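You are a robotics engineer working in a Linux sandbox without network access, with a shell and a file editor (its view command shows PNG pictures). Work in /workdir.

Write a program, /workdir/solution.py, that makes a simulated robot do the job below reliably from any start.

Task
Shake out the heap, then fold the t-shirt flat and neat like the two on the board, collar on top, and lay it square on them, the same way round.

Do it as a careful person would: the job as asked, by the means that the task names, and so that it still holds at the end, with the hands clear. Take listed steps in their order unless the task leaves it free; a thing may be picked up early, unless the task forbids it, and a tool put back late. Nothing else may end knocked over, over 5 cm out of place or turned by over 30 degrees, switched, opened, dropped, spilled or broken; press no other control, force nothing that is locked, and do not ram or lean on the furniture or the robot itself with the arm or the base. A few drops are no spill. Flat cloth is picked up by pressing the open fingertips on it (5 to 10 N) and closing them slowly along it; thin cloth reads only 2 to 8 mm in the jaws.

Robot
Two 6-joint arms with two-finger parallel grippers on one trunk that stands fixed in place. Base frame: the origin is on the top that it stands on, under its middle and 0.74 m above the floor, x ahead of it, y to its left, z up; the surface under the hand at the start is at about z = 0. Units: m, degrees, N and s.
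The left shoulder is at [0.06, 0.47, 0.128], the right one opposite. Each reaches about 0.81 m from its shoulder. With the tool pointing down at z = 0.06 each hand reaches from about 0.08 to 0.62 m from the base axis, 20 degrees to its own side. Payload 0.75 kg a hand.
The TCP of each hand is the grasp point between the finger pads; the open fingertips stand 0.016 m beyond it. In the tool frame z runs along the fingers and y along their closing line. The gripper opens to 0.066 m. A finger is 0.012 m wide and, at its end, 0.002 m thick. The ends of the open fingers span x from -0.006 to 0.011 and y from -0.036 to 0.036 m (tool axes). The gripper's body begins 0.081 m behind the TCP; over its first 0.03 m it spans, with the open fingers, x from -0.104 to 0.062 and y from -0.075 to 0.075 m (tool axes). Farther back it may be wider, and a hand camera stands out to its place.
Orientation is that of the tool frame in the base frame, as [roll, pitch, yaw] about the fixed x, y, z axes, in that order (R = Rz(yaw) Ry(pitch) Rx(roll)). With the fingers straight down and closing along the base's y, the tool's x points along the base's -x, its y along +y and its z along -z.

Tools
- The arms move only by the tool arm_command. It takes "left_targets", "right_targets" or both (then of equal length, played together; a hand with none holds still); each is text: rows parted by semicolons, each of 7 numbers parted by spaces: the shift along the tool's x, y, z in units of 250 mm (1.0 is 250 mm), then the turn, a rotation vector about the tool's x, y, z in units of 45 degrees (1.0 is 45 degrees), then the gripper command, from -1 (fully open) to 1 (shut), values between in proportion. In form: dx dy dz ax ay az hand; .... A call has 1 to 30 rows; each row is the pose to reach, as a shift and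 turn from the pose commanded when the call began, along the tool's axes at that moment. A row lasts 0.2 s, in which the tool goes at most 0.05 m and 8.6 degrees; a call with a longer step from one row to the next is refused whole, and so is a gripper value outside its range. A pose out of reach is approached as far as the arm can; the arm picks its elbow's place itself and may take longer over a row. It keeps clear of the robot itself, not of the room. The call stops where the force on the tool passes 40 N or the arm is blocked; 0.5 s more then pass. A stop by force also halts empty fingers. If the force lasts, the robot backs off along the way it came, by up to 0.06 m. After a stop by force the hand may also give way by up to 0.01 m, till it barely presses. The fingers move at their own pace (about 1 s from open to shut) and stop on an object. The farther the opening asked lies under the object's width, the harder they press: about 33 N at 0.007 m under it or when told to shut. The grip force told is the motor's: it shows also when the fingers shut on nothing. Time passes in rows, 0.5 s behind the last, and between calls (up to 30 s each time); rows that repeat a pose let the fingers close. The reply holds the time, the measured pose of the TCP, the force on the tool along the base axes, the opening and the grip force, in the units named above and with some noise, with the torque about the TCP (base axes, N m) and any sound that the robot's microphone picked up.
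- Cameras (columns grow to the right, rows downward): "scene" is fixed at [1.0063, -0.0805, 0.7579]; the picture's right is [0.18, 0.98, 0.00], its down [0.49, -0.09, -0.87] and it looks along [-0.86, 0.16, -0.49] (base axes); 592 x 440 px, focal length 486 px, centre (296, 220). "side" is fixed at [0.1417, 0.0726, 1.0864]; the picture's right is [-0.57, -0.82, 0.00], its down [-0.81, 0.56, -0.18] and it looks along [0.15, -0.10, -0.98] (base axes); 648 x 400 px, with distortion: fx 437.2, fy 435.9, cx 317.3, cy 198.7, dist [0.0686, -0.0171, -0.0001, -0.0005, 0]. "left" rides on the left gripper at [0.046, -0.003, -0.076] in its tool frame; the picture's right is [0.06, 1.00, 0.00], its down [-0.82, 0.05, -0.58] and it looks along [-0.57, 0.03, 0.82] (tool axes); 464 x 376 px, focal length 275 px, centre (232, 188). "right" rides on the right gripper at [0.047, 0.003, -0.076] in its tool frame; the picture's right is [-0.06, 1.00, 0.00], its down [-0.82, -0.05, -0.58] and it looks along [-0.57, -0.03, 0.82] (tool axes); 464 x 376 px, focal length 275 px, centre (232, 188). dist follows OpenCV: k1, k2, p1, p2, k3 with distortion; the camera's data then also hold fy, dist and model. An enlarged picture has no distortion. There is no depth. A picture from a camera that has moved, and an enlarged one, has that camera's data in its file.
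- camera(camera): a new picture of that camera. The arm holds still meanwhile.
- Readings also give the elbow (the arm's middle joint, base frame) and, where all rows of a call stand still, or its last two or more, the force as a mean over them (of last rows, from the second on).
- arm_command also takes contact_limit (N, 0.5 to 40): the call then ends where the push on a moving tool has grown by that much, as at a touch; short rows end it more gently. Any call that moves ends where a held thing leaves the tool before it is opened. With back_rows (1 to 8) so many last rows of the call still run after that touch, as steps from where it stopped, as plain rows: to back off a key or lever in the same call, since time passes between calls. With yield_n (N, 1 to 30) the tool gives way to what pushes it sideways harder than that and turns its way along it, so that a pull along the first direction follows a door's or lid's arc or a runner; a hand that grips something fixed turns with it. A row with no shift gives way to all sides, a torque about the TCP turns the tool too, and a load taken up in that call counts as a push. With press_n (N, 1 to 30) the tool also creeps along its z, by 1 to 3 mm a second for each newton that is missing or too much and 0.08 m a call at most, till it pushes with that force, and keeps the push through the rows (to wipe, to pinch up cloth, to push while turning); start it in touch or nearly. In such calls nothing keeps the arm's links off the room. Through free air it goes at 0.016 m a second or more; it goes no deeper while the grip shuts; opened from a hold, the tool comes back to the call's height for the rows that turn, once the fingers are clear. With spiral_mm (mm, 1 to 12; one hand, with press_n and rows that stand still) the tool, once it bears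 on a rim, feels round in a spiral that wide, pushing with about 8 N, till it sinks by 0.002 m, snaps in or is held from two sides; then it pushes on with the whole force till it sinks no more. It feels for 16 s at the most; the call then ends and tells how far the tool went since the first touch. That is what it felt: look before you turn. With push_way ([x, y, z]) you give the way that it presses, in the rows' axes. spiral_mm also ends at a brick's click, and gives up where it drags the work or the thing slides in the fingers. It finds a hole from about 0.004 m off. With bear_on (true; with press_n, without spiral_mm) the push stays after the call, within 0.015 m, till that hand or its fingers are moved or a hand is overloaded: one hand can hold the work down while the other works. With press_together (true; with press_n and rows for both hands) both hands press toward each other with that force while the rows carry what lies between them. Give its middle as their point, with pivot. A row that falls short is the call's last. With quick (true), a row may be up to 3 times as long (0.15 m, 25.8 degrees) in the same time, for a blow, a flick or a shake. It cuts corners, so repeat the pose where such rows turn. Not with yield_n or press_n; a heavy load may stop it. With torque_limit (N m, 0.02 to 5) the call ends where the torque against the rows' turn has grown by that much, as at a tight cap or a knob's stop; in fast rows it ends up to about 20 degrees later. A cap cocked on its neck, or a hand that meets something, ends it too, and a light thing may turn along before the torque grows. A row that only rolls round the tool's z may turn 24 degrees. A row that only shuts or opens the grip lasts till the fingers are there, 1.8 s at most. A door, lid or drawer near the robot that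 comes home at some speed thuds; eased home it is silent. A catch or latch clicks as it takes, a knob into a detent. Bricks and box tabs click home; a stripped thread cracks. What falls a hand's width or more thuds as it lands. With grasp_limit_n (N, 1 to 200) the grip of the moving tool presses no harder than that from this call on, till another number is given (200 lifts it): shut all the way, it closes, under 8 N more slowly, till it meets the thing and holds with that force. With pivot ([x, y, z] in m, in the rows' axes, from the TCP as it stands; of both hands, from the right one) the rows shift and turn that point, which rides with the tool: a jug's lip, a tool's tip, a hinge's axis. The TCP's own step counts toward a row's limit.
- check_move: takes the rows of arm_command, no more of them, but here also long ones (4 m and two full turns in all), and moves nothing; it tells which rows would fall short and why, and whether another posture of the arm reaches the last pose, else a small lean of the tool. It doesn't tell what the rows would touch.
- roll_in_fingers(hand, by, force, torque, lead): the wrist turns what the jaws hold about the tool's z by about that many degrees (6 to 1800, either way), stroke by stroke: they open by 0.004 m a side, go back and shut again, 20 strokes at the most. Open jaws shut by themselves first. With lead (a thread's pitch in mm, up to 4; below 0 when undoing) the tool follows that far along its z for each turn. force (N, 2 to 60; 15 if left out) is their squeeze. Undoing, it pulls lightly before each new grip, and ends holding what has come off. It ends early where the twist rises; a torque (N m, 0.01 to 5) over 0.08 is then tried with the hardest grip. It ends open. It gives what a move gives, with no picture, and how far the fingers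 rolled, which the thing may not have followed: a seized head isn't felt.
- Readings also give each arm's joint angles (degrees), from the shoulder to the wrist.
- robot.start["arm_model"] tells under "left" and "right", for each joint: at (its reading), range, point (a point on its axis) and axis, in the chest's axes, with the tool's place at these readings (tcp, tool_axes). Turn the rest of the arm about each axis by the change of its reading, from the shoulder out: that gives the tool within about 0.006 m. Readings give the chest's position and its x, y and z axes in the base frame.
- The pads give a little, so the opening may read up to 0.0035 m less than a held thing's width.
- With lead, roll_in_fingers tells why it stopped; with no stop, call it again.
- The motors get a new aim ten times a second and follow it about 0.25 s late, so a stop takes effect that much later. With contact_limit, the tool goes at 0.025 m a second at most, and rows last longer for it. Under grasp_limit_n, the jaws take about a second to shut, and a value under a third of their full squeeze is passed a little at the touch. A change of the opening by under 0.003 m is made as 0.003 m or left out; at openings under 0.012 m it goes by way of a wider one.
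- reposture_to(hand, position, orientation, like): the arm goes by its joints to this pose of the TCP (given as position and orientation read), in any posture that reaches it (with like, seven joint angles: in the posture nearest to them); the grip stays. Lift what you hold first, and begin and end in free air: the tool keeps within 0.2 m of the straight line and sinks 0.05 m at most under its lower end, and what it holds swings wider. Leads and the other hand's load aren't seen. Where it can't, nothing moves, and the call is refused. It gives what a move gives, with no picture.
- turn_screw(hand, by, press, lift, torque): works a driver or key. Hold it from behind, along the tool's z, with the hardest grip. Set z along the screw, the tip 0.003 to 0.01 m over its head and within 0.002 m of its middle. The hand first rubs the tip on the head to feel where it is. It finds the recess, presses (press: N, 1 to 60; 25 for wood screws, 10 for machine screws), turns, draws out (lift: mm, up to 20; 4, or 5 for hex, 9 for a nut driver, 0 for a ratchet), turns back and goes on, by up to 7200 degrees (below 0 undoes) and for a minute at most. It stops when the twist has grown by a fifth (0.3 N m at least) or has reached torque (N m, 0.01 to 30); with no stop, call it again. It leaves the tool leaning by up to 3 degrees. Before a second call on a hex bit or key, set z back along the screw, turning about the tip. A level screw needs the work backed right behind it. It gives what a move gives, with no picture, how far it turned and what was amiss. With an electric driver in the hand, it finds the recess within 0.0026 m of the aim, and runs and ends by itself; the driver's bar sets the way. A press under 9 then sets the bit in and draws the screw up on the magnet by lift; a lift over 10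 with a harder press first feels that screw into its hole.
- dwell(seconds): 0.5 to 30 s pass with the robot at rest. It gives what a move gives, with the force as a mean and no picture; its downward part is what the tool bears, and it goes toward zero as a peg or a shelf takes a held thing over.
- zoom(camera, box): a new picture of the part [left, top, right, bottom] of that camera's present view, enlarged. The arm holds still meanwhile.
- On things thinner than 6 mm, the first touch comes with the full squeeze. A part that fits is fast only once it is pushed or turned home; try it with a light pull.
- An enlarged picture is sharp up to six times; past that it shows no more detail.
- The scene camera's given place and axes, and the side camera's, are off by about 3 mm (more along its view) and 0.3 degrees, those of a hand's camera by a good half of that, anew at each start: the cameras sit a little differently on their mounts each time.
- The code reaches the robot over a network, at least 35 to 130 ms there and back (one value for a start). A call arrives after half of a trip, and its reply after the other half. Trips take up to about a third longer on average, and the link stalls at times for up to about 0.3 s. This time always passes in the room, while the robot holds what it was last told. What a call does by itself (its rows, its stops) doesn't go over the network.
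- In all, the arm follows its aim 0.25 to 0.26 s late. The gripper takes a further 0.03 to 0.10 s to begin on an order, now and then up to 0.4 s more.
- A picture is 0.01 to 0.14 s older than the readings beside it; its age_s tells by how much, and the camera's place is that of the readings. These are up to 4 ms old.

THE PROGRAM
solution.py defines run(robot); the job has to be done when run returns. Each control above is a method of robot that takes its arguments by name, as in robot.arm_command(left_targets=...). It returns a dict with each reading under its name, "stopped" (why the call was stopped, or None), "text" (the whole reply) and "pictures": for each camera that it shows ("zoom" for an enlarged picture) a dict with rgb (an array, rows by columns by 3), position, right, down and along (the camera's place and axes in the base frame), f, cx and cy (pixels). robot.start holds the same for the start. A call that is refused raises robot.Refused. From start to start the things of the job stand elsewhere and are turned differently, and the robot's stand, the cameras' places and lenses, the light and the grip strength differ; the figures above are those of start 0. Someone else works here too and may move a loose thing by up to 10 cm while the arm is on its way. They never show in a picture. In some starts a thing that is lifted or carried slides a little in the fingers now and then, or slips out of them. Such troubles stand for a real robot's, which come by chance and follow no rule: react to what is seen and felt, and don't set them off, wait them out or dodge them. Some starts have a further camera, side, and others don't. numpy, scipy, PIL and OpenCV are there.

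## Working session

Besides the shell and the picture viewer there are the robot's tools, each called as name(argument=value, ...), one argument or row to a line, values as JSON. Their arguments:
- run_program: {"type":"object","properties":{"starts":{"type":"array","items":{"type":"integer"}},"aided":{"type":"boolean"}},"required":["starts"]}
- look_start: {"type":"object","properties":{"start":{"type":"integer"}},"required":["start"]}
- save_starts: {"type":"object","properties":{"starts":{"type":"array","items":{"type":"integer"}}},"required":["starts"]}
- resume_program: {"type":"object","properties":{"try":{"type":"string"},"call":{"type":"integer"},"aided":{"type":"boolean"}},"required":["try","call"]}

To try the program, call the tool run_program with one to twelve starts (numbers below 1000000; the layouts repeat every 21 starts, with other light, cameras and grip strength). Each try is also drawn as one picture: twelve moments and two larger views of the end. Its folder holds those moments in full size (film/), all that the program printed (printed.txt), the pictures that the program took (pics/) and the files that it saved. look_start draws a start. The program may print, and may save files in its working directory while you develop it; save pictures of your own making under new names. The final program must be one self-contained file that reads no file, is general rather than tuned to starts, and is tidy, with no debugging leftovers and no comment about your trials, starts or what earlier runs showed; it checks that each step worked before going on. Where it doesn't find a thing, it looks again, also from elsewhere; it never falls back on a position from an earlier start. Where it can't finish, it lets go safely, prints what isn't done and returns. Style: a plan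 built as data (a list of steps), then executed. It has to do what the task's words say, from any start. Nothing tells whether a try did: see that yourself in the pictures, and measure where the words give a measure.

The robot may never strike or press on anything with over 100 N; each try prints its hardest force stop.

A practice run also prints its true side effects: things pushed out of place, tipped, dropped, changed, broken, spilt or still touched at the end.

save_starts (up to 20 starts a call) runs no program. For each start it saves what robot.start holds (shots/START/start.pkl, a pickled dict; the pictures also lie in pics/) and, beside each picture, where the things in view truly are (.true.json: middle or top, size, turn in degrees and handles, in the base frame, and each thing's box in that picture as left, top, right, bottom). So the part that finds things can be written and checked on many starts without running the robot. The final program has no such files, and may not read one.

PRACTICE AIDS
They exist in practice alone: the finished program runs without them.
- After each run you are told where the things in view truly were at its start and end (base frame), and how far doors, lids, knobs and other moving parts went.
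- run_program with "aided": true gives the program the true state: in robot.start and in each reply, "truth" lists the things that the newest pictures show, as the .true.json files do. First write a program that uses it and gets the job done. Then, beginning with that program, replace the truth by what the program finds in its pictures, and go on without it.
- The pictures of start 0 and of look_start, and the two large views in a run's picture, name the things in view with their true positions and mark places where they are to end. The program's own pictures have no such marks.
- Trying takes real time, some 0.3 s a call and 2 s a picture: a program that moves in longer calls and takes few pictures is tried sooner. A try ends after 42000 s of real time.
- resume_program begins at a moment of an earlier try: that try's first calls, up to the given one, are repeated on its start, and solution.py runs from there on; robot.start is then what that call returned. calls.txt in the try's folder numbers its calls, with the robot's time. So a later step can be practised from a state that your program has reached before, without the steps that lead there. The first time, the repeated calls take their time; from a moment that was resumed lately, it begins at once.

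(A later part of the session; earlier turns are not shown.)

View /workdir/tmp/o.png

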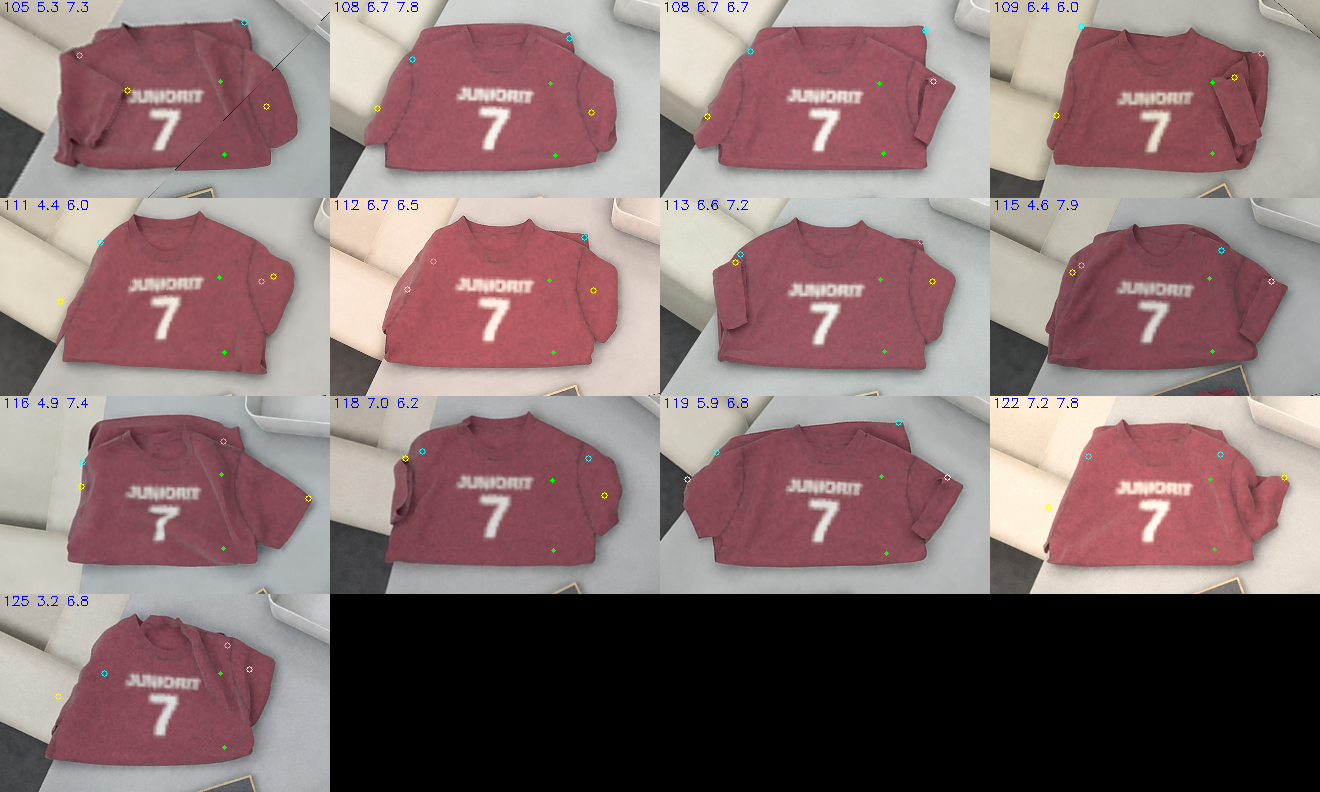

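```bash
cd /workdir; ls; wc -l src/*.py
```

```text
dev
hist
pics
runs
shots
sim
solution.py
src
src_v1
src_v3
src_v4
src_v5
src_v6
src_v7
src_v8
start0
tmp
  165 src/a_base.py
  222 src/b_arms.py
  147 src/c_eyes.py
  122 src/d_shape.py
  226 src/e_hands.py
  281 src/f_board.py
  376 src/g_job.py
 1539 total
```

```bash
cd /workdir; cat src/a_base.py src/g_job.py
```

```text
"""Shake out a heaped T-shirt, fold it and lay it on the pile of folded ones.

Lengths are in metres and angles in degrees, in the robot's base frame. A place on the shirt
is given as (s, t) from its middle: t runs toward the collar, s to the right of that, seen from above.
"""
import contextlib
import functools
import itertools

import cv2
import numpy as np
from scipy import ndimage, optimize
from scipy.spatial.transform import Rotation

# The robot.
HANDS = ('left', 'right')
SHOULDER = {'left': np.array([0.06, 0.47, 0.128]), 'right': np.array([0.06, -0.47, 0.128])}
UPPER_ARM, FOREARM, HAND, FINGERTIP = 0.3058, 0.3, 0.2, 0.016
JAWS, EMPTY_JAWS, ROW_TIME = 0.066, 0.0004, 0.2
CLUTTER = 0.095  # nothing on the table stands higher
MAST = [((0, 0, 0), (0, 0, 0.05), 0.05), ((0, 0, 0.08), (-0.16, 0, 0.58), 0.032), ((-0.135, -0.04, 0.67), (-0.135, 0, 0.67), 0.075)]
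HAND_BALLS = np.array([(0, -0.018, -0.01, 0.012), (0, 0.018, -0.01, 0.012), (0, -0.035, -0.056, 0.02), (0, 0.035, -0.056, 0.02),
                       (0, -0.05, -0.115, 0.028), (0, 0.05, -0.115, 0.028), (-0.077, 0, -0.115, 0.03), (0.04, 0, -0.11, 0.024),
                       (0, 0, -0.165, 0.04), (0, 0, -0.216, 0.035)])

# The shirt: half of its body, one sleeve, and the folded ones on the pile.
SIDE, HEM, COLLAR = 0.168, -0.24, 0.22
PRINT_HEIGHT, PRINT_AREA = 0.088, 0.0037  # from the line of letters on its front to the foot of the number
BODY = np.array([(0, HEM), (SIDE, HEM), (SIDE, 0.185), (0.054, COLLAR), (0, 0.2)])
SLEEVE = np.array([(SIDE, 0.06), (0.212, 0.035), (0.265, 0.135), (SIDE, 0.185)])
FOLDED, PILE_TOP, THICKNESS = np.array([0.215, 0.244]), 0.05, 0.025
BOARD, BOARD_TOP = np.array([0.24, 0.29]), 0.009
INSET, PINCH = 0.02, 0.036  # an edge is pinched this far inside, from this opening
DEEP_PINCH, FOUR_LAYERS = 0.055, 0.0047  # the doubled shirt is pinched from this opening, and keeps the jaws that far apart
MIDWAY, FOOT = (HEM + COLLAR) / 2, 0.033  # the t of its middle and of the foot of the number
SIDE_FOLD, FOOT_OF_PILE = 0.099, -0.117  # the line by which it is lifted onto the pile, and where its cross fold belongs there
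FOLD_GRIPS = np.array([0.022, 0.152])  # a side fold is held that far from the cross fold
SIDE_GRIPS = np.array([(0.154, -0.226), (0.15, 0.168)])  # by the hem and by the shoulder
HEM_HOLD, SIDE_HOLD = 0.297, 0.378  # hands that far apart keep the hem or a side taut

# The map of the table: rows run along x, columns along y.
CELL, ORIGIN, CELLS = 0.0025, np.array([-0.58, -0.52]), 480
GRID = ORIGIN + CELL * np.stack(np.mgrid[:CELLS, :CELLS], -1)


class Trouble(Exception):
    """A step did not work as planned."""


class Miss(Trouble):
    """A step did not get hold of the shirt, and can simply be begun again."""


class Slip(Trouble):
    """The cloth has left a hand."""


def require(condition, complaint):
    if not condition:
        raise Trouble(complaint)


def unit(v):
    return np.asarray(v, float) / (np.linalg.norm(v, axis=-1, keepdims=True) + 1e-12)


def heading(angle):
    return np.stack([np.cos(np.radians(angle)), np.sin(np.radians(angle))], -1)


def bearing(v):
    v = np.asarray(v)
    return np.degrees(np.arctan2(v[..., 1], v[..., 0]))


def wrap(angle, period=360):
    return (angle + period / 2) % period - period / 2


def distance(a, b):
    return np.linalg.norm(np.asarray(a) - b, axis=-1)


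def raised(xy, z):
    xy = np.asarray(xy, float)
    return np.concatenate([xy, np.zeros_like(xy[..., :1]) + np.asarray(z)[..., None]], -1)


def from_segment(points, a, b):
    a, along = np.asarray(a, float), np.subtract(b, a)
    share = np.clip((points - a) @ along / (along @ along + 1e-12), 0, 1)
    return distance(points, a + share[..., None] * along)


def lookup(field, xy):
    cell = np.clip(np.rint((np.asarray(xy)[..., :2] - ORIGIN) / CELL).astype(int), 0, CELLS - 1)
    return field[cell[..., 0], cell[..., 1]]


def painted(polygon):
    cells = np.rint((np.asarray(polygon)[:, ::-1] - ORIGIN[::-1]) / CELL * 16).astype(np.int32)
    return cv2.fillPoly(np.zeros((CELLS, CELLS), np.uint8), [cells], 1, shift=4) > 0


def depth_in(mask):
    """Distance from the mask's border: positive inside, negative outside."""
    inside, outside = (cv2.distanceTransform(m.astype(np.uint8), cv2.DIST_L2, 5) for m in (mask, ~mask))
    return np.clip(np.where(mask, inside - 0.5, 0.5 - outside) * CELL, -9, 9)


def grown(mask, by):
    return depth_in(mask) > -by


def largest(mask, weight=None):
    labels, count = ndimage.label(mask)
    if not count:
        return mask
    return labels == 1 + np.argmax(ndimage.sum(mask if weight is None else weight, labels, range(1, count + 1)))


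def hull(mask):
    return painted(cv2.convexHull(GRID[mask].astype(np.float32))[:, 0]) if mask.any() else mask


def area(mask):
    return mask.sum() * CELL ** 2


class Frame:
    """Places (s, t) on the table: t runs from the origin in the direction of the angle, s to the right of it."""

    def __init__(self, origin, angle):
        self.origin, self.angle = np.array(origin, float), angle
        self.axes = heading(np.array([angle - 90, angle]))

    def place(self, local):
        return self.origin + np.asarray(local) @ self.axes

    def local(self, place):
        return (np.asarray(place) - self.origin) @ self.axes.T


BAY = Frame((0.015, 0.18), -5)  # beside the mast, where both hands reach the pile


def lattice(half_s, half_t, step):
    s, t = (np.linspace(-half, half, 2 * int(round(half / step)) + 1) for half in (half_s, half_t))
    return np.stack(np.meshgrid(s, t), -1).reshape(-1, 2)


def corners(frame, size):
    return frame.place(np.array([(-1, -1), (1, -1), (1, 1), (-1, 1)]) * size / 2)


def best_frame(rate, middle, angles, reach, step):
    """The best of the frames near a place, and its rating. rate is given a map from local places to rows of places."""
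    origins, best = middle + lattice(reach, reach, step), (-np.inf, None)
    for angle in angles:
        ratings = rate(lambda local: origins[:, None] + Frame((0, 0), angle).place(np.reshape(local, (-1, 2))))
        if ratings.max() > best[0]:
            best = ratings.max(), Frame(origins[ratings.argmax()], angle)
    return best[1], best[0]


HANG, STRETCH, LEAN_BACK = 0.28, 0.006, 18  # how high and how taut the shirt hangs from its middle, and how the fingers lean
DRAW = (0.31, 0.26), (0.24, 0.235), (0.05, 0.05), (0, 0.025)  # the way down from there, as t and height: the hem trails before it settles
# The way of the hands over the pile, as s and height: down and across, then back over the first layer.
FORTH = (0.08, 0.365), (-0.1075, 0.2)
BACK = (-0.05, 0.125), (0, 0.06), (0.0825, 0.022)
PATS = (0.08, -0.085), (-0.08, -0.085), (-0.08, 0), (-0.08, 0.07), (0.08, 0.07), (0.08, 0)
INBOARD = 0, 0.04, 0.08  # the right hand cannot always reach a corner, and then pinches that far from it
LAYS, BLIND_LAYS = 16, 8  # the shirt is shaken out afresh after so many lays, or so many in a row that do not open it
RETAKES = 2  # the doubled shirt is pinched anew so many times at the most
SETBACKS, PATIENCE = 20, 400  # the job is given up after so many setbacks, or if the shirt is still to be spread after so many seconds


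def streak(history, *kinds):
    """How many of the last entries in a row are of these kinds."""
    return len(list(itertools.takewhile(kinds.__contains__, reversed(history))))


def cheapest_of(plans, complaint='there is no way to take hold of the shirt'):
    """Of the plans that can be made, the one that costs least. Each is a planner with its arguments, and tells its cost first."""
    made = []
    for planner, *arguments in plans:
        with contextlib.suppress(Trouble):
            made.append(planner(*arguments))
    require(made, complaint)
    return min(made, key=lambda plan: plan[0])[1:]


class Job:
    """The steps of the job. Each checks its result and raises Trouble if it falls short."""

    def __init__(self, robot):
        self.arms = Arms(robot)
        self.eyes = Eyes(robot, self.arms)
        self.hands = Hands(self.arms, self.eyes)
        self.board = Board(self.arms, self.eyes, self.hands)
        self.missed, self.laid, self.takers, self.retakes = [], [], [], 0

    def is_late(self):
        return self.arms.reading['time_s'] > PATIENCE

    def search(self, how, *arguments):
        """Search with the fixed cameras and, if they find nothing, again with the right hand's from above the table."""
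        self.hands.park()
        with contextlib.suppress(Trouble):
            return how(*arguments)
        self.arms.move(leg({'right': OVERLOOK}, 0.5, swing=True), leg({'right': OVERLOOK}, rows=2))
        return how(*arguments, extra=['right'])

    def look(self, height=0.005):
        self.view = self.search(self.eyes.look, height)
        return self.view

    def survey(self):
        self.search(self.eyes.survey)
        self.sites = Sites(self.eyes)
        self.runway, self.berth, self.pocket = self.sites.runway(), self.sites.berth(), self.sites.pocket()

    def pinch(self, poses):
        """Pinch, and remember where that fails."""
        try:
            self.hands.pinch(poses, self.view)
        except Miss:
            self.missed += [p[:2] for hand, p in poses.items() if not self.arms.holds(hand)]
            raise

    def misses_at(self, *places):
        return sum(distance(missed, place) < 0.012 or 0.5 * (distance(missed, place) < 0.03) for missed in self.missed for place in places)

    def hangs(self):
        return any(self.arms.aim[hand][Z] > 0.12 for hand in self.hands.holding())

    def pick_up(self):
        """Take the shirt with one hand: by a corner, or else anywhere on the free table."""
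        def plan(hand, tip):
            place = tip.grip + 0.015 * np.asarray(tip.inward)
            poses, cost = self.hands.pinches({hand: (place, tip.inward)})
            return cost / 10 - tip.boldness + self.misses_at(place) + distance(place, SHOULDER[hand][:2]), poses

        view = self.look()
        depth = np.minimum(view.depth, view.room)
        require(depth.max() > 0.008, 'the shirt is not on the table')
        corners = [*tips(view), Tip(GRID.reshape(-1, 2)[depth.argmax()], (1, 0))]
        self.pinch(*cheapest_of(itertools.product([plan], HANDS, corners)))

    def trail(self, hand):
        """Shake the shirt in one hand and trail it along the table."""
        self.hands.park([other(hand)])
        lane = self.sites.lane(hand)
        self.hands.hoist({hand: raised(lane.place((0, TRAIL - 0.1)), TRAIL + 0.13)})
        self.hands.carry([stop({hand: raised(lane.place((0, TRAIL)), TRAIL + 0.03)}, 0.4), stop({hand: raised(lane.origin, 0.07)}, 0.3)])
        self.view, self.unseen, self.laid, self.takers = self.eyes.look(), None, [], []

    def shake_out(self):
        """Shake the shirt out. If it had to be picked up, do so again by the corner that hung lowest."""
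        if self.hangs():
            return self.trail(self.hands.holding()[0])
        self.pick_up()
        holder, = self.hands.holding()
        self.trail(holder)
        with contextlib.suppress(Miss):
            self.pinch(cheapest_of(self.corner_plans([holder]))[0])
            self.trail(other(holder))

    def lay(self, kind, landing, width, drop, tail=1, expected=None):
        """Hang the shirt from both hands, that far apart, shake it, and draw it onto the table. It hangs that far down,
        must not touch too soon, and trails from the landing along t or, with a tail of -1, against it."""
        def aloft(height):
            shifts = itertools.product(np.arange(-0.1, 0.11, 0.02), np.arange(0, 0.3, 0.01), (0, -12, -24))
            for aside, short, turn in sorted(shifts, key=lambda shift: np.abs(shift) @ (1.5, 1, 0.002)):
                frame = Frame(landing.place((aside, tail * (0.44 - short))), landing.angle + turn)
                there = abreast(frame, width, 0, height)
                reached = all(distance(p, SHOULDER[hand]) < 0.765 and distance(p[:2], SHOULDER[hand][:2]) > 0.23 for hand, p in there.items())
                ahead = frame.local((0, 0))[1] < -0.035
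                if reached and ahead and lookup(self.eyes.sweep, frame.place(lattice(0.15, 0.01, 0.05))).min() > -0.025:
                    return there, 0.44 - short
            raise Trouble('there is no room to hang the shirt')

        landing = landing or self.sites.landing(width)
        self.unseen, self.expected, self.missed = landing.local(GRID)[..., 1] * tail < 0.02, expected, []
        self.laid.append(kind)
        self.hands.hoist(aloft(max(drop + 0.04, 0.47))[0])
        start, travel = aloft(drop + 0.02)
        above = abreast(landing, width, 0, max(drop - 1.05 * travel, 0.06))
        ends = abreast(landing, width, 0, 0.03 if tail > 0 else 0.055)
        self.hands.carry([stop(start, 0.3, line_turn(self.arms.aim, start)), stop(above, 0.25, line_turn(start, above)), stop(ends, 0.2)])

    def hold(self, places, ways, ends, leeway=90):
        """The pinches for the hands that are given a way of closing, and their cost. Both go on from their places to their ends."""
        require(all(lookup(self.eyes.room, places[hand]) > 0.005 for hand in ways), 'those places are not on the free table')
        turn = line_turn(places, ends)
        require(abs(turn) < 125, 'the arms would cross')
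        targets = {hand: (places[hand], way) for hand, way in ways.items()}
        return self.hands.pinches(targets, ends, turn, leeway, kept=[hand for hand in HANDS if hand not in ways])

    def by_corners(self, corners, inboard):
        """Plan to lay the shirt out from a corner for each hand; a hand that is given none keeps its hold. The hem is best:
        two of its corners, or one with the nearer of the two that are held. The right hand may take it short of its corner.
        Else corners far apart are good, but one hand must not do all the taking, which twists the shirt."""
        taken = {hand: tip for hand, tip in zip(HANDS, corners) if tip}
        places = {hand: taken[hand].grip if hand in taken else self.arms.aim[hand][:2] for hand in HANDS}
        apart = min(distance(*places.values()), 0.52)
        require(taken and apart > 0.15, 'the corners are too close')
        if len(taken) == 1:
            (free, tip), = taken.items()
            hem = tip.is_hem and self.arms.holds(free) and apart < min(distance(self.arms.aim[free][:2], tip.grip), 0.37)
        else:
            hem = span_hem(self.view, *corners)
        if inboard:
            require(hem and 'right' in taken, 'that is not the hem')
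            places['right'] = places['right'] + inboard * max(taken['right'].ways, key=(places['left'] - places['right']).dot)
        width = HEM_HOLD - inboard if hem else min(round(apart + 0.05, 2), 0.43)
        landing = Frame(self.runway.place((-inboard / 2, 0)), self.runway.angle)
        poses, cost = self.hold(places, {hand: tip.inward for hand, tip in taken.items()}, abreast(landing, width, 0, 0))
        cost = cost / 20 - np.mean([tip.boldness + 0.3 * tip.is_square - self.misses_at(places[hand]) for hand, tip in taken.items()])
        if hem:
            expected = Frame(self.runway.place((0, -SIDE_GRIPS[0, 1])), self.runway.angle)
            return cost - 1.5 - len(taken) / 2 + 8 * inboard + streak(self.laid, 'hem'), poses, ('hem', landing, width, 0.46, 1, expected)
        cost += 0.5 * any(tip.is_hem for tip in taken.values()) * (len(self.hands.holding()) == 2)
        cost += 0.45 * max(streak(self.takers, list(taken)) - 1, 0)
        return cost - 2 * apart + 0.3 * len(taken), poses, ('blind', None, width, 0.39 if apart > 0.42 else 0.49)

    def corner_plans(self, holding):
        corners = [tip for tip in tips(self.view) if all(distance(tip.grip, self.arms.aim[hand][:2]) > 0.1 for hand in holding)][:6]
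        pairs = [pair for pair in itertools.permutations(corners, 2) if not holding or len(holding) == 2 and span_hem(self.view, *pair)]
        pairs += [(None, tip) if hand == 'left' else (tip, None) for hand in holding for tip in corners]
        return list(itertools.product([self.by_corners], pairs, INBOARD))

    def by_side(self, side, inboard):
        """Plan to lay the open shirt in the berth from one of its sides, so that it ends face up. The sleeve on that side
        falls over the front. Drawn away from the mast, that is the left one, which does no harm."""
        tail, width = side if self.shirt.face_up else -side, SIDE_HOLD + 0.25 * inboard
        landing = Frame(self.berth.place((0.14 * tail, SIDE_GRIPS[:, 1].mean())), self.berth.angle + 90)
        places = dict(zip(HANDS, self.shirt.side_grips(side, inboard)))
        poses, cost = self.hold(places, dict.fromkeys(HANDS, self.shirt.axes[0]), abreast(landing, width, 0, 0))
        cost = cost / 20 + 5 * inboard + self.misses_at(*places.values())
        kind, drop, worth = ('left', 0.33, 4.5) if tail < 0 else ('right', 0.38, 3.9)
        return cost - worth + streak(self.laid, 'left', 'right') + 1.5 * streak(self.laid, kind), poses, (kind, landing, width, drop, tail, self.berth)

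    def by_middle(self):
        """The line of the cross fold, the pinches at its ends and the slack between them, if the shirt lies face up and
        flat enough. The more often it has been laid, the less is asked."""
        def plan(*insets):
            places = {hand: fold.place((s, 0)) for hand, s in zip(HANDS, (far + insets[0], near - insets[1]))}
            poses, cost = self.hold(places, dict.fromkeys(HANDS, fold.axes[1]), abreast(self.pocket, 2 * SIDE, 0, 0), 0)
            return cost + 40 * sum(insets) + 2 * self.misses_at(*places.values()), fold, poses, np.clip(2 * SIDE - near + far, 0, 0.02)

        shirt, grace = self.shirt, 0.005 * min(len(self.laid) - self.laid.count('blind'), 4)
        require(shirt and area(self.view.marks) > 0.7 * PRINT_AREA and not streak(self.laid, 'right'), 'the shirt does not lie open and face up')
        name = lettering(shirt.marks, shirt.angle)
        foot = np.percentile(name.local(shirt.marks)[:, 1], 2)
        require(abs(wrap(name.angle - shirt.angle)) < 13 and abs(foot + PRINT_HEIGHT) < 0.011, 'the front of the shirt is wrinkled')
        middle = Frame(name.place((0, foot - FOOT)), name.angle)
        hem, top = borders(self.view, middle, 1, (-0.08, 0.08))
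        fold = Frame(middle.place((0, np.clip(np.mean([hem, top]) - 0.002, -0.022, 0.003))), middle.angle)
        far, near = np.median(borders(self.view, fold, 0, -np.arange(0.01, 0.07, 0.01)), 1).clip(-SIDE - 0.01, SIDE + 0.01)
        require(hem.max() < HEM + 0.055 + grace and top.min() > COLLAR - 0.05 - grace and near - far > 0.32 - grace, 'the shirt does not lie flat')
        return cheapest_of(itertools.product([plan], *[(0.022, 0.036, 0.05)] * 2))

    def find_shirt(self):
        """Look at the shirt. If it lies open, with its collar away from the left arm, let go of it for a clear view."""
        self.hands.park([hand for hand in HANDS if not self.arms.holds(hand)])
        self.view, self.shirt = self.eyes.look(), None
        if self.unseen is not None:
            fits = (Shirt(self.view, near, self.unseen) for near in dict.fromkeys((self.expected, None)))
            self.shirt = next((fit for fit in fits if fit.is_open() and abs(wrap(fit.angle + 30)) < 85), None)
        if self.shirt and self.hands.holding():
            self.hands.park()
            self.find_shirt()

    def next_lay(self):
        """The best pinches for another lay, and how to lay the shirt from them."""
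        sides = list(itertools.product([self.by_side], (-1, 1), INBOARD)) if self.shirt else []
        return cheapest_of(sides + self.corner_plans(self.hands.holding()))

    def spread(self):
        """Lay the shirt out by ever better grips, till it lies face up and can be taken by its middle."""
        ropes = 0
        for count in itertools.count():
            require(not self.hangs(), 'the shirt hangs from a hand')
            self.find_shirt()
            with contextlib.suppress(Trouble):
                return self.by_middle()
            ropes = ropes + 1 if area(self.view.cloth) < 0.05 and self.unseen is not None else 0
            require(ropes < 2, 'the shirt is twisted')
            require(not self.is_late(), 'it takes too long')
            poses, how = self.next_lay()
            require(count < LAYS and (how[0] != 'blind' or streak(self.laid, 'blind') < BLIND_LAYS), 'the shirt does not come to lie flat')
            with contextlib.suppress(Miss, Slip):
                self.pinch(poses)
                self.takers.append(list(poses))
                self.lay(*how)

    def fold_across(self):
        """Hang the shirt from its middle and draw it down with the hem half underneath."""
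        def across(frame, t, z):
            return abreast(Frame(frame.place((grips.mean(), 0)), frame.angle), np.ptp(grips) + slack + STRETCH, t, z)

        self.hands.park()
        self.find_shirt()
        fold, poses, slack = self.by_middle()
        self.pinch(poses)
        grips, back = fold.local([poses[hand][:2] for hand in HANDS])[:, 0], LEAN_BACK * self.pocket.axes[1]
        self.hands.carry([stop(across(fold, 0, HANG), 0.2), stop(across(self.pocket, DRAW[0][0], HANG), 0.2, wrap(self.pocket.angle - fold.angle))])
        self.hands.carry([stop(across(self.pocket, t, z), 0.15, point=back) for t, z in DRAW], exact=True)

    def measure_piece(self):
        """Find the doubled shirt: its length, and its frame, which begins at the fold and runs through the print."""
        view, lines = self.look(0.008), np.arange(-0.05, 0.111, 0.01)
        require(area(view.marks) > 0.75 * PRINT_AREA, 'the front of the shirt does not show')
        name = lettering(GRID[view.marks], self.pocket.angle)
        skew = np.degrees(np.polyfit(lines, borders(view, name, 1, lines)[0], 1)[0])
        frame = Frame(name.origin, name.angle + skew / 2)
        fold, top = borders(view, frame, 1, (-0.055, 0.055)).mean(1)
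        self.piece, self.length = Frame(frame.place((0, fold)), frame.angle), top - fold
        require(abs(self.length - FOLDED[1]) < 0.022 and abs(skew) < 10, 'the shirt is not doubled square')
        require(borders(view, self.piece, 0, FOLD_GRIPS)[1].min() > SIDE_FOLD + 0.025, 'the side of the shirt is not spread')

    def fetch(self):
        """Bring the board to where both hands reach it."""
        self.board.find()
        self.board.home = self.board.home or self.eyes.pile
        edge = outline(self.view.cloth)[::10]
        self.board.bring(BAY, 0.018, 8, edge[distance(edge, BAY.origin) < 0.22])

    def pinch_through(self, poses):
        """Pinch the doubled shirt and raise it a little. If the right hand has too little for all four layers, smooth the cloth out again."""
        def level(z):
            return leg({hand: changed(self.arms.aim[hand], z=z) for hand in HANDS}, 0.1)

        self.pinch(poses)
        with contextlib.suppress(Trouble):
            self.arms.move(level(0.035), dict(level(0.035), rows=2), strictly=True)
        if self.arms.holds('left') and self.arms.reading['right_opening'] > FOUR_LAYERS or self.retakes == RETAKES:
            return
        self.retakes += 1
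        self.arms.move(level(0.008), strictly=True)
        self.arms.move(leg({hand: changed(self.arms.aim[hand], opening=DEEP_PINCH) for hand in HANDS}), press_n=7)
        raise Miss('not all the layers were caught')

    def fold_sides(self):
        """Hang the doubled shirt from the line of its right fold, lay it to and fro on the pile, and pat its edges down."""
        def ways(grips):
            def over(s, z):
                return lengthwise(pile, s, grips + FOOT_OF_PILE + (-STRETCH / 4, STRETCH / 4), PILE_TOP + z)

            lift = [stop(lengthwise(piece, 0.07, grips, 0.2), 0.25), stop(lengthwise(piece, 0.05, grips, 0.46), 0.25),
                    stop(over(0.08, 0.42), 0.2, wrap(pile.angle - piece.angle))]
            return lift, *([stop(over(s, z), 0.15) for s, z in way] for way in (FORTH, BACK))

        def plan(*signs):
            places = lengthwise(piece, SIDE_FOLD, FOLD_GRIPS, 0)
            targets = {hand: (places[hand], sign * piece.axes[0]) for hand, sign in zip(HANDS, signs)}
            poses, cost = self.hands.pinches(targets, leeway=45, flips=[0], opening=DEEP_PINCH)
            return cost + self.hands.route(sum(ways(FOLD_GRIPS), []), poses)[1], poses

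        self.measure_piece()
        pile, piece = self.eyes.pile, self.piece
        self.pinch_through(*cheapest_of(itertools.product([plan], (1, -1), (1, -1))))
        self.board.top, self.retakes = PILE_TOP + THICKNESS, 0
        lift, forth, back = ways(piece.local([self.arms.aim[hand][:2] for hand in HANDS])[:, 1])
        self.hands.carry(lift)
        self.hands.carry(forth, exact=True)
        self.hands.carry(back, exact=True)
        self.hands.park(['right'])
        self.board.pat(PATS)

    def inspect(self):
        """See from above that the shirt lies smooth and square on the pile."""
        shown, offset, turn, size, creasing = self.board.judge()
        require(all(size < FOLDED + 0.032), 'cloth juts out of the pile')
        require(creasing < 0.036, 'the shirt is creased')
        require(shown > 0.75 * PRINT_AREA and all(abs(offset) < (0.027, 0.04)) and abs(turn) < 14, 'the shirt does not lie square')

    def put_back(self):
        if self.board.home:
            self.board.bring(self.board.home, 0.027, 20)

    def put_down(self):
        """Let the shirt down onto the free table."""
        hand, spot = self.hands.holding()[0], self.pocket.place((0.06, 0.1))
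        self.hands.park([other(hand)])
        self.hands.hoist({hand: raised(spot, 0.55)})
        self.hands.carry([stop({hand: raised(spot, 0.1)}, 0.4)])

    def make_room(self):
        """After a mishap at the pile, get the shirt off it and the board back to its place."""
        if self.board.top > PILE_TOP:
            with contextlib.suppress(Trouble):
                if not self.hands.holding():
                    self.pick_up()
            if not self.hands.holding():
                pile = self.eyes.pile
                self.hands.park()
                self.hands.pinch(self.hands.pinches({'left': (pile.origin, pile.axes[0])}, surface=PILE_TOP + 0.006)[0], None)
            self.put_down()
            self.board.top = PILE_TOP
        if self.board.home:
            self.board.track(self.eyes.pile)
            self.put_back()

    def withdraw(self):
        """Leave things safe, however far the job has got."""
        for action in [self.put_down] * self.hangs() + [self.hands.park, self.put_back, self.hands.park]:
            with contextlib.suppress(Trouble):
                action()


# The steps: what each does, how, and the step to go back to if it goes wrong. After a mere miss a step is begun again.
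PLAN = [('look the table over', Job.survey, Job.survey),
        ('make room', Job.make_room, Job.make_room),
        ('shake out the heap', Job.shake_out, Job.shake_out),
        ('spread the shirt', Job.spread, Job.shake_out),
        ('fold the shirt across', Job.fold_across, Job.spread),
        ('check the cross fold', Job.measure_piece, Job.shake_out),
        ('fetch the board', Job.fetch, Job.fetch),
        ('fold the sides under on the pile', Job.fold_sides, Job.make_room),
        ('check the shirt on the pile', Job.inspect, Job.make_room),
        ('put the board back', Job.put_back, Job.put_back)]


def run(robot):
    job, steps, index, setbacks = Job(robot), [step for _, step, _ in PLAN], 0, 0
    while index < len(PLAN):
        name, step, fallback = PLAN[index]
        print(f"{job.arms.reading['time_s']:.0f} s: {name}")
        try:
            step(job)
            index += 1
        except Trouble as trouble:
            print(f'Could not {name}: {trouble}.')
            again, setbacks = index if isinstance(trouble, Miss) else steps.index(fallback), setbacks + 1
            if setbacks > SETBACKS or again <= steps.index(Job.spread) and job.is_late():
                break
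            index = again
    job.withdraw()
    print('Not done: ' + ', '.join(name for name, *_ in PLAN[index:]) + '.' if index < len(PLAN) else 'Done.')
```

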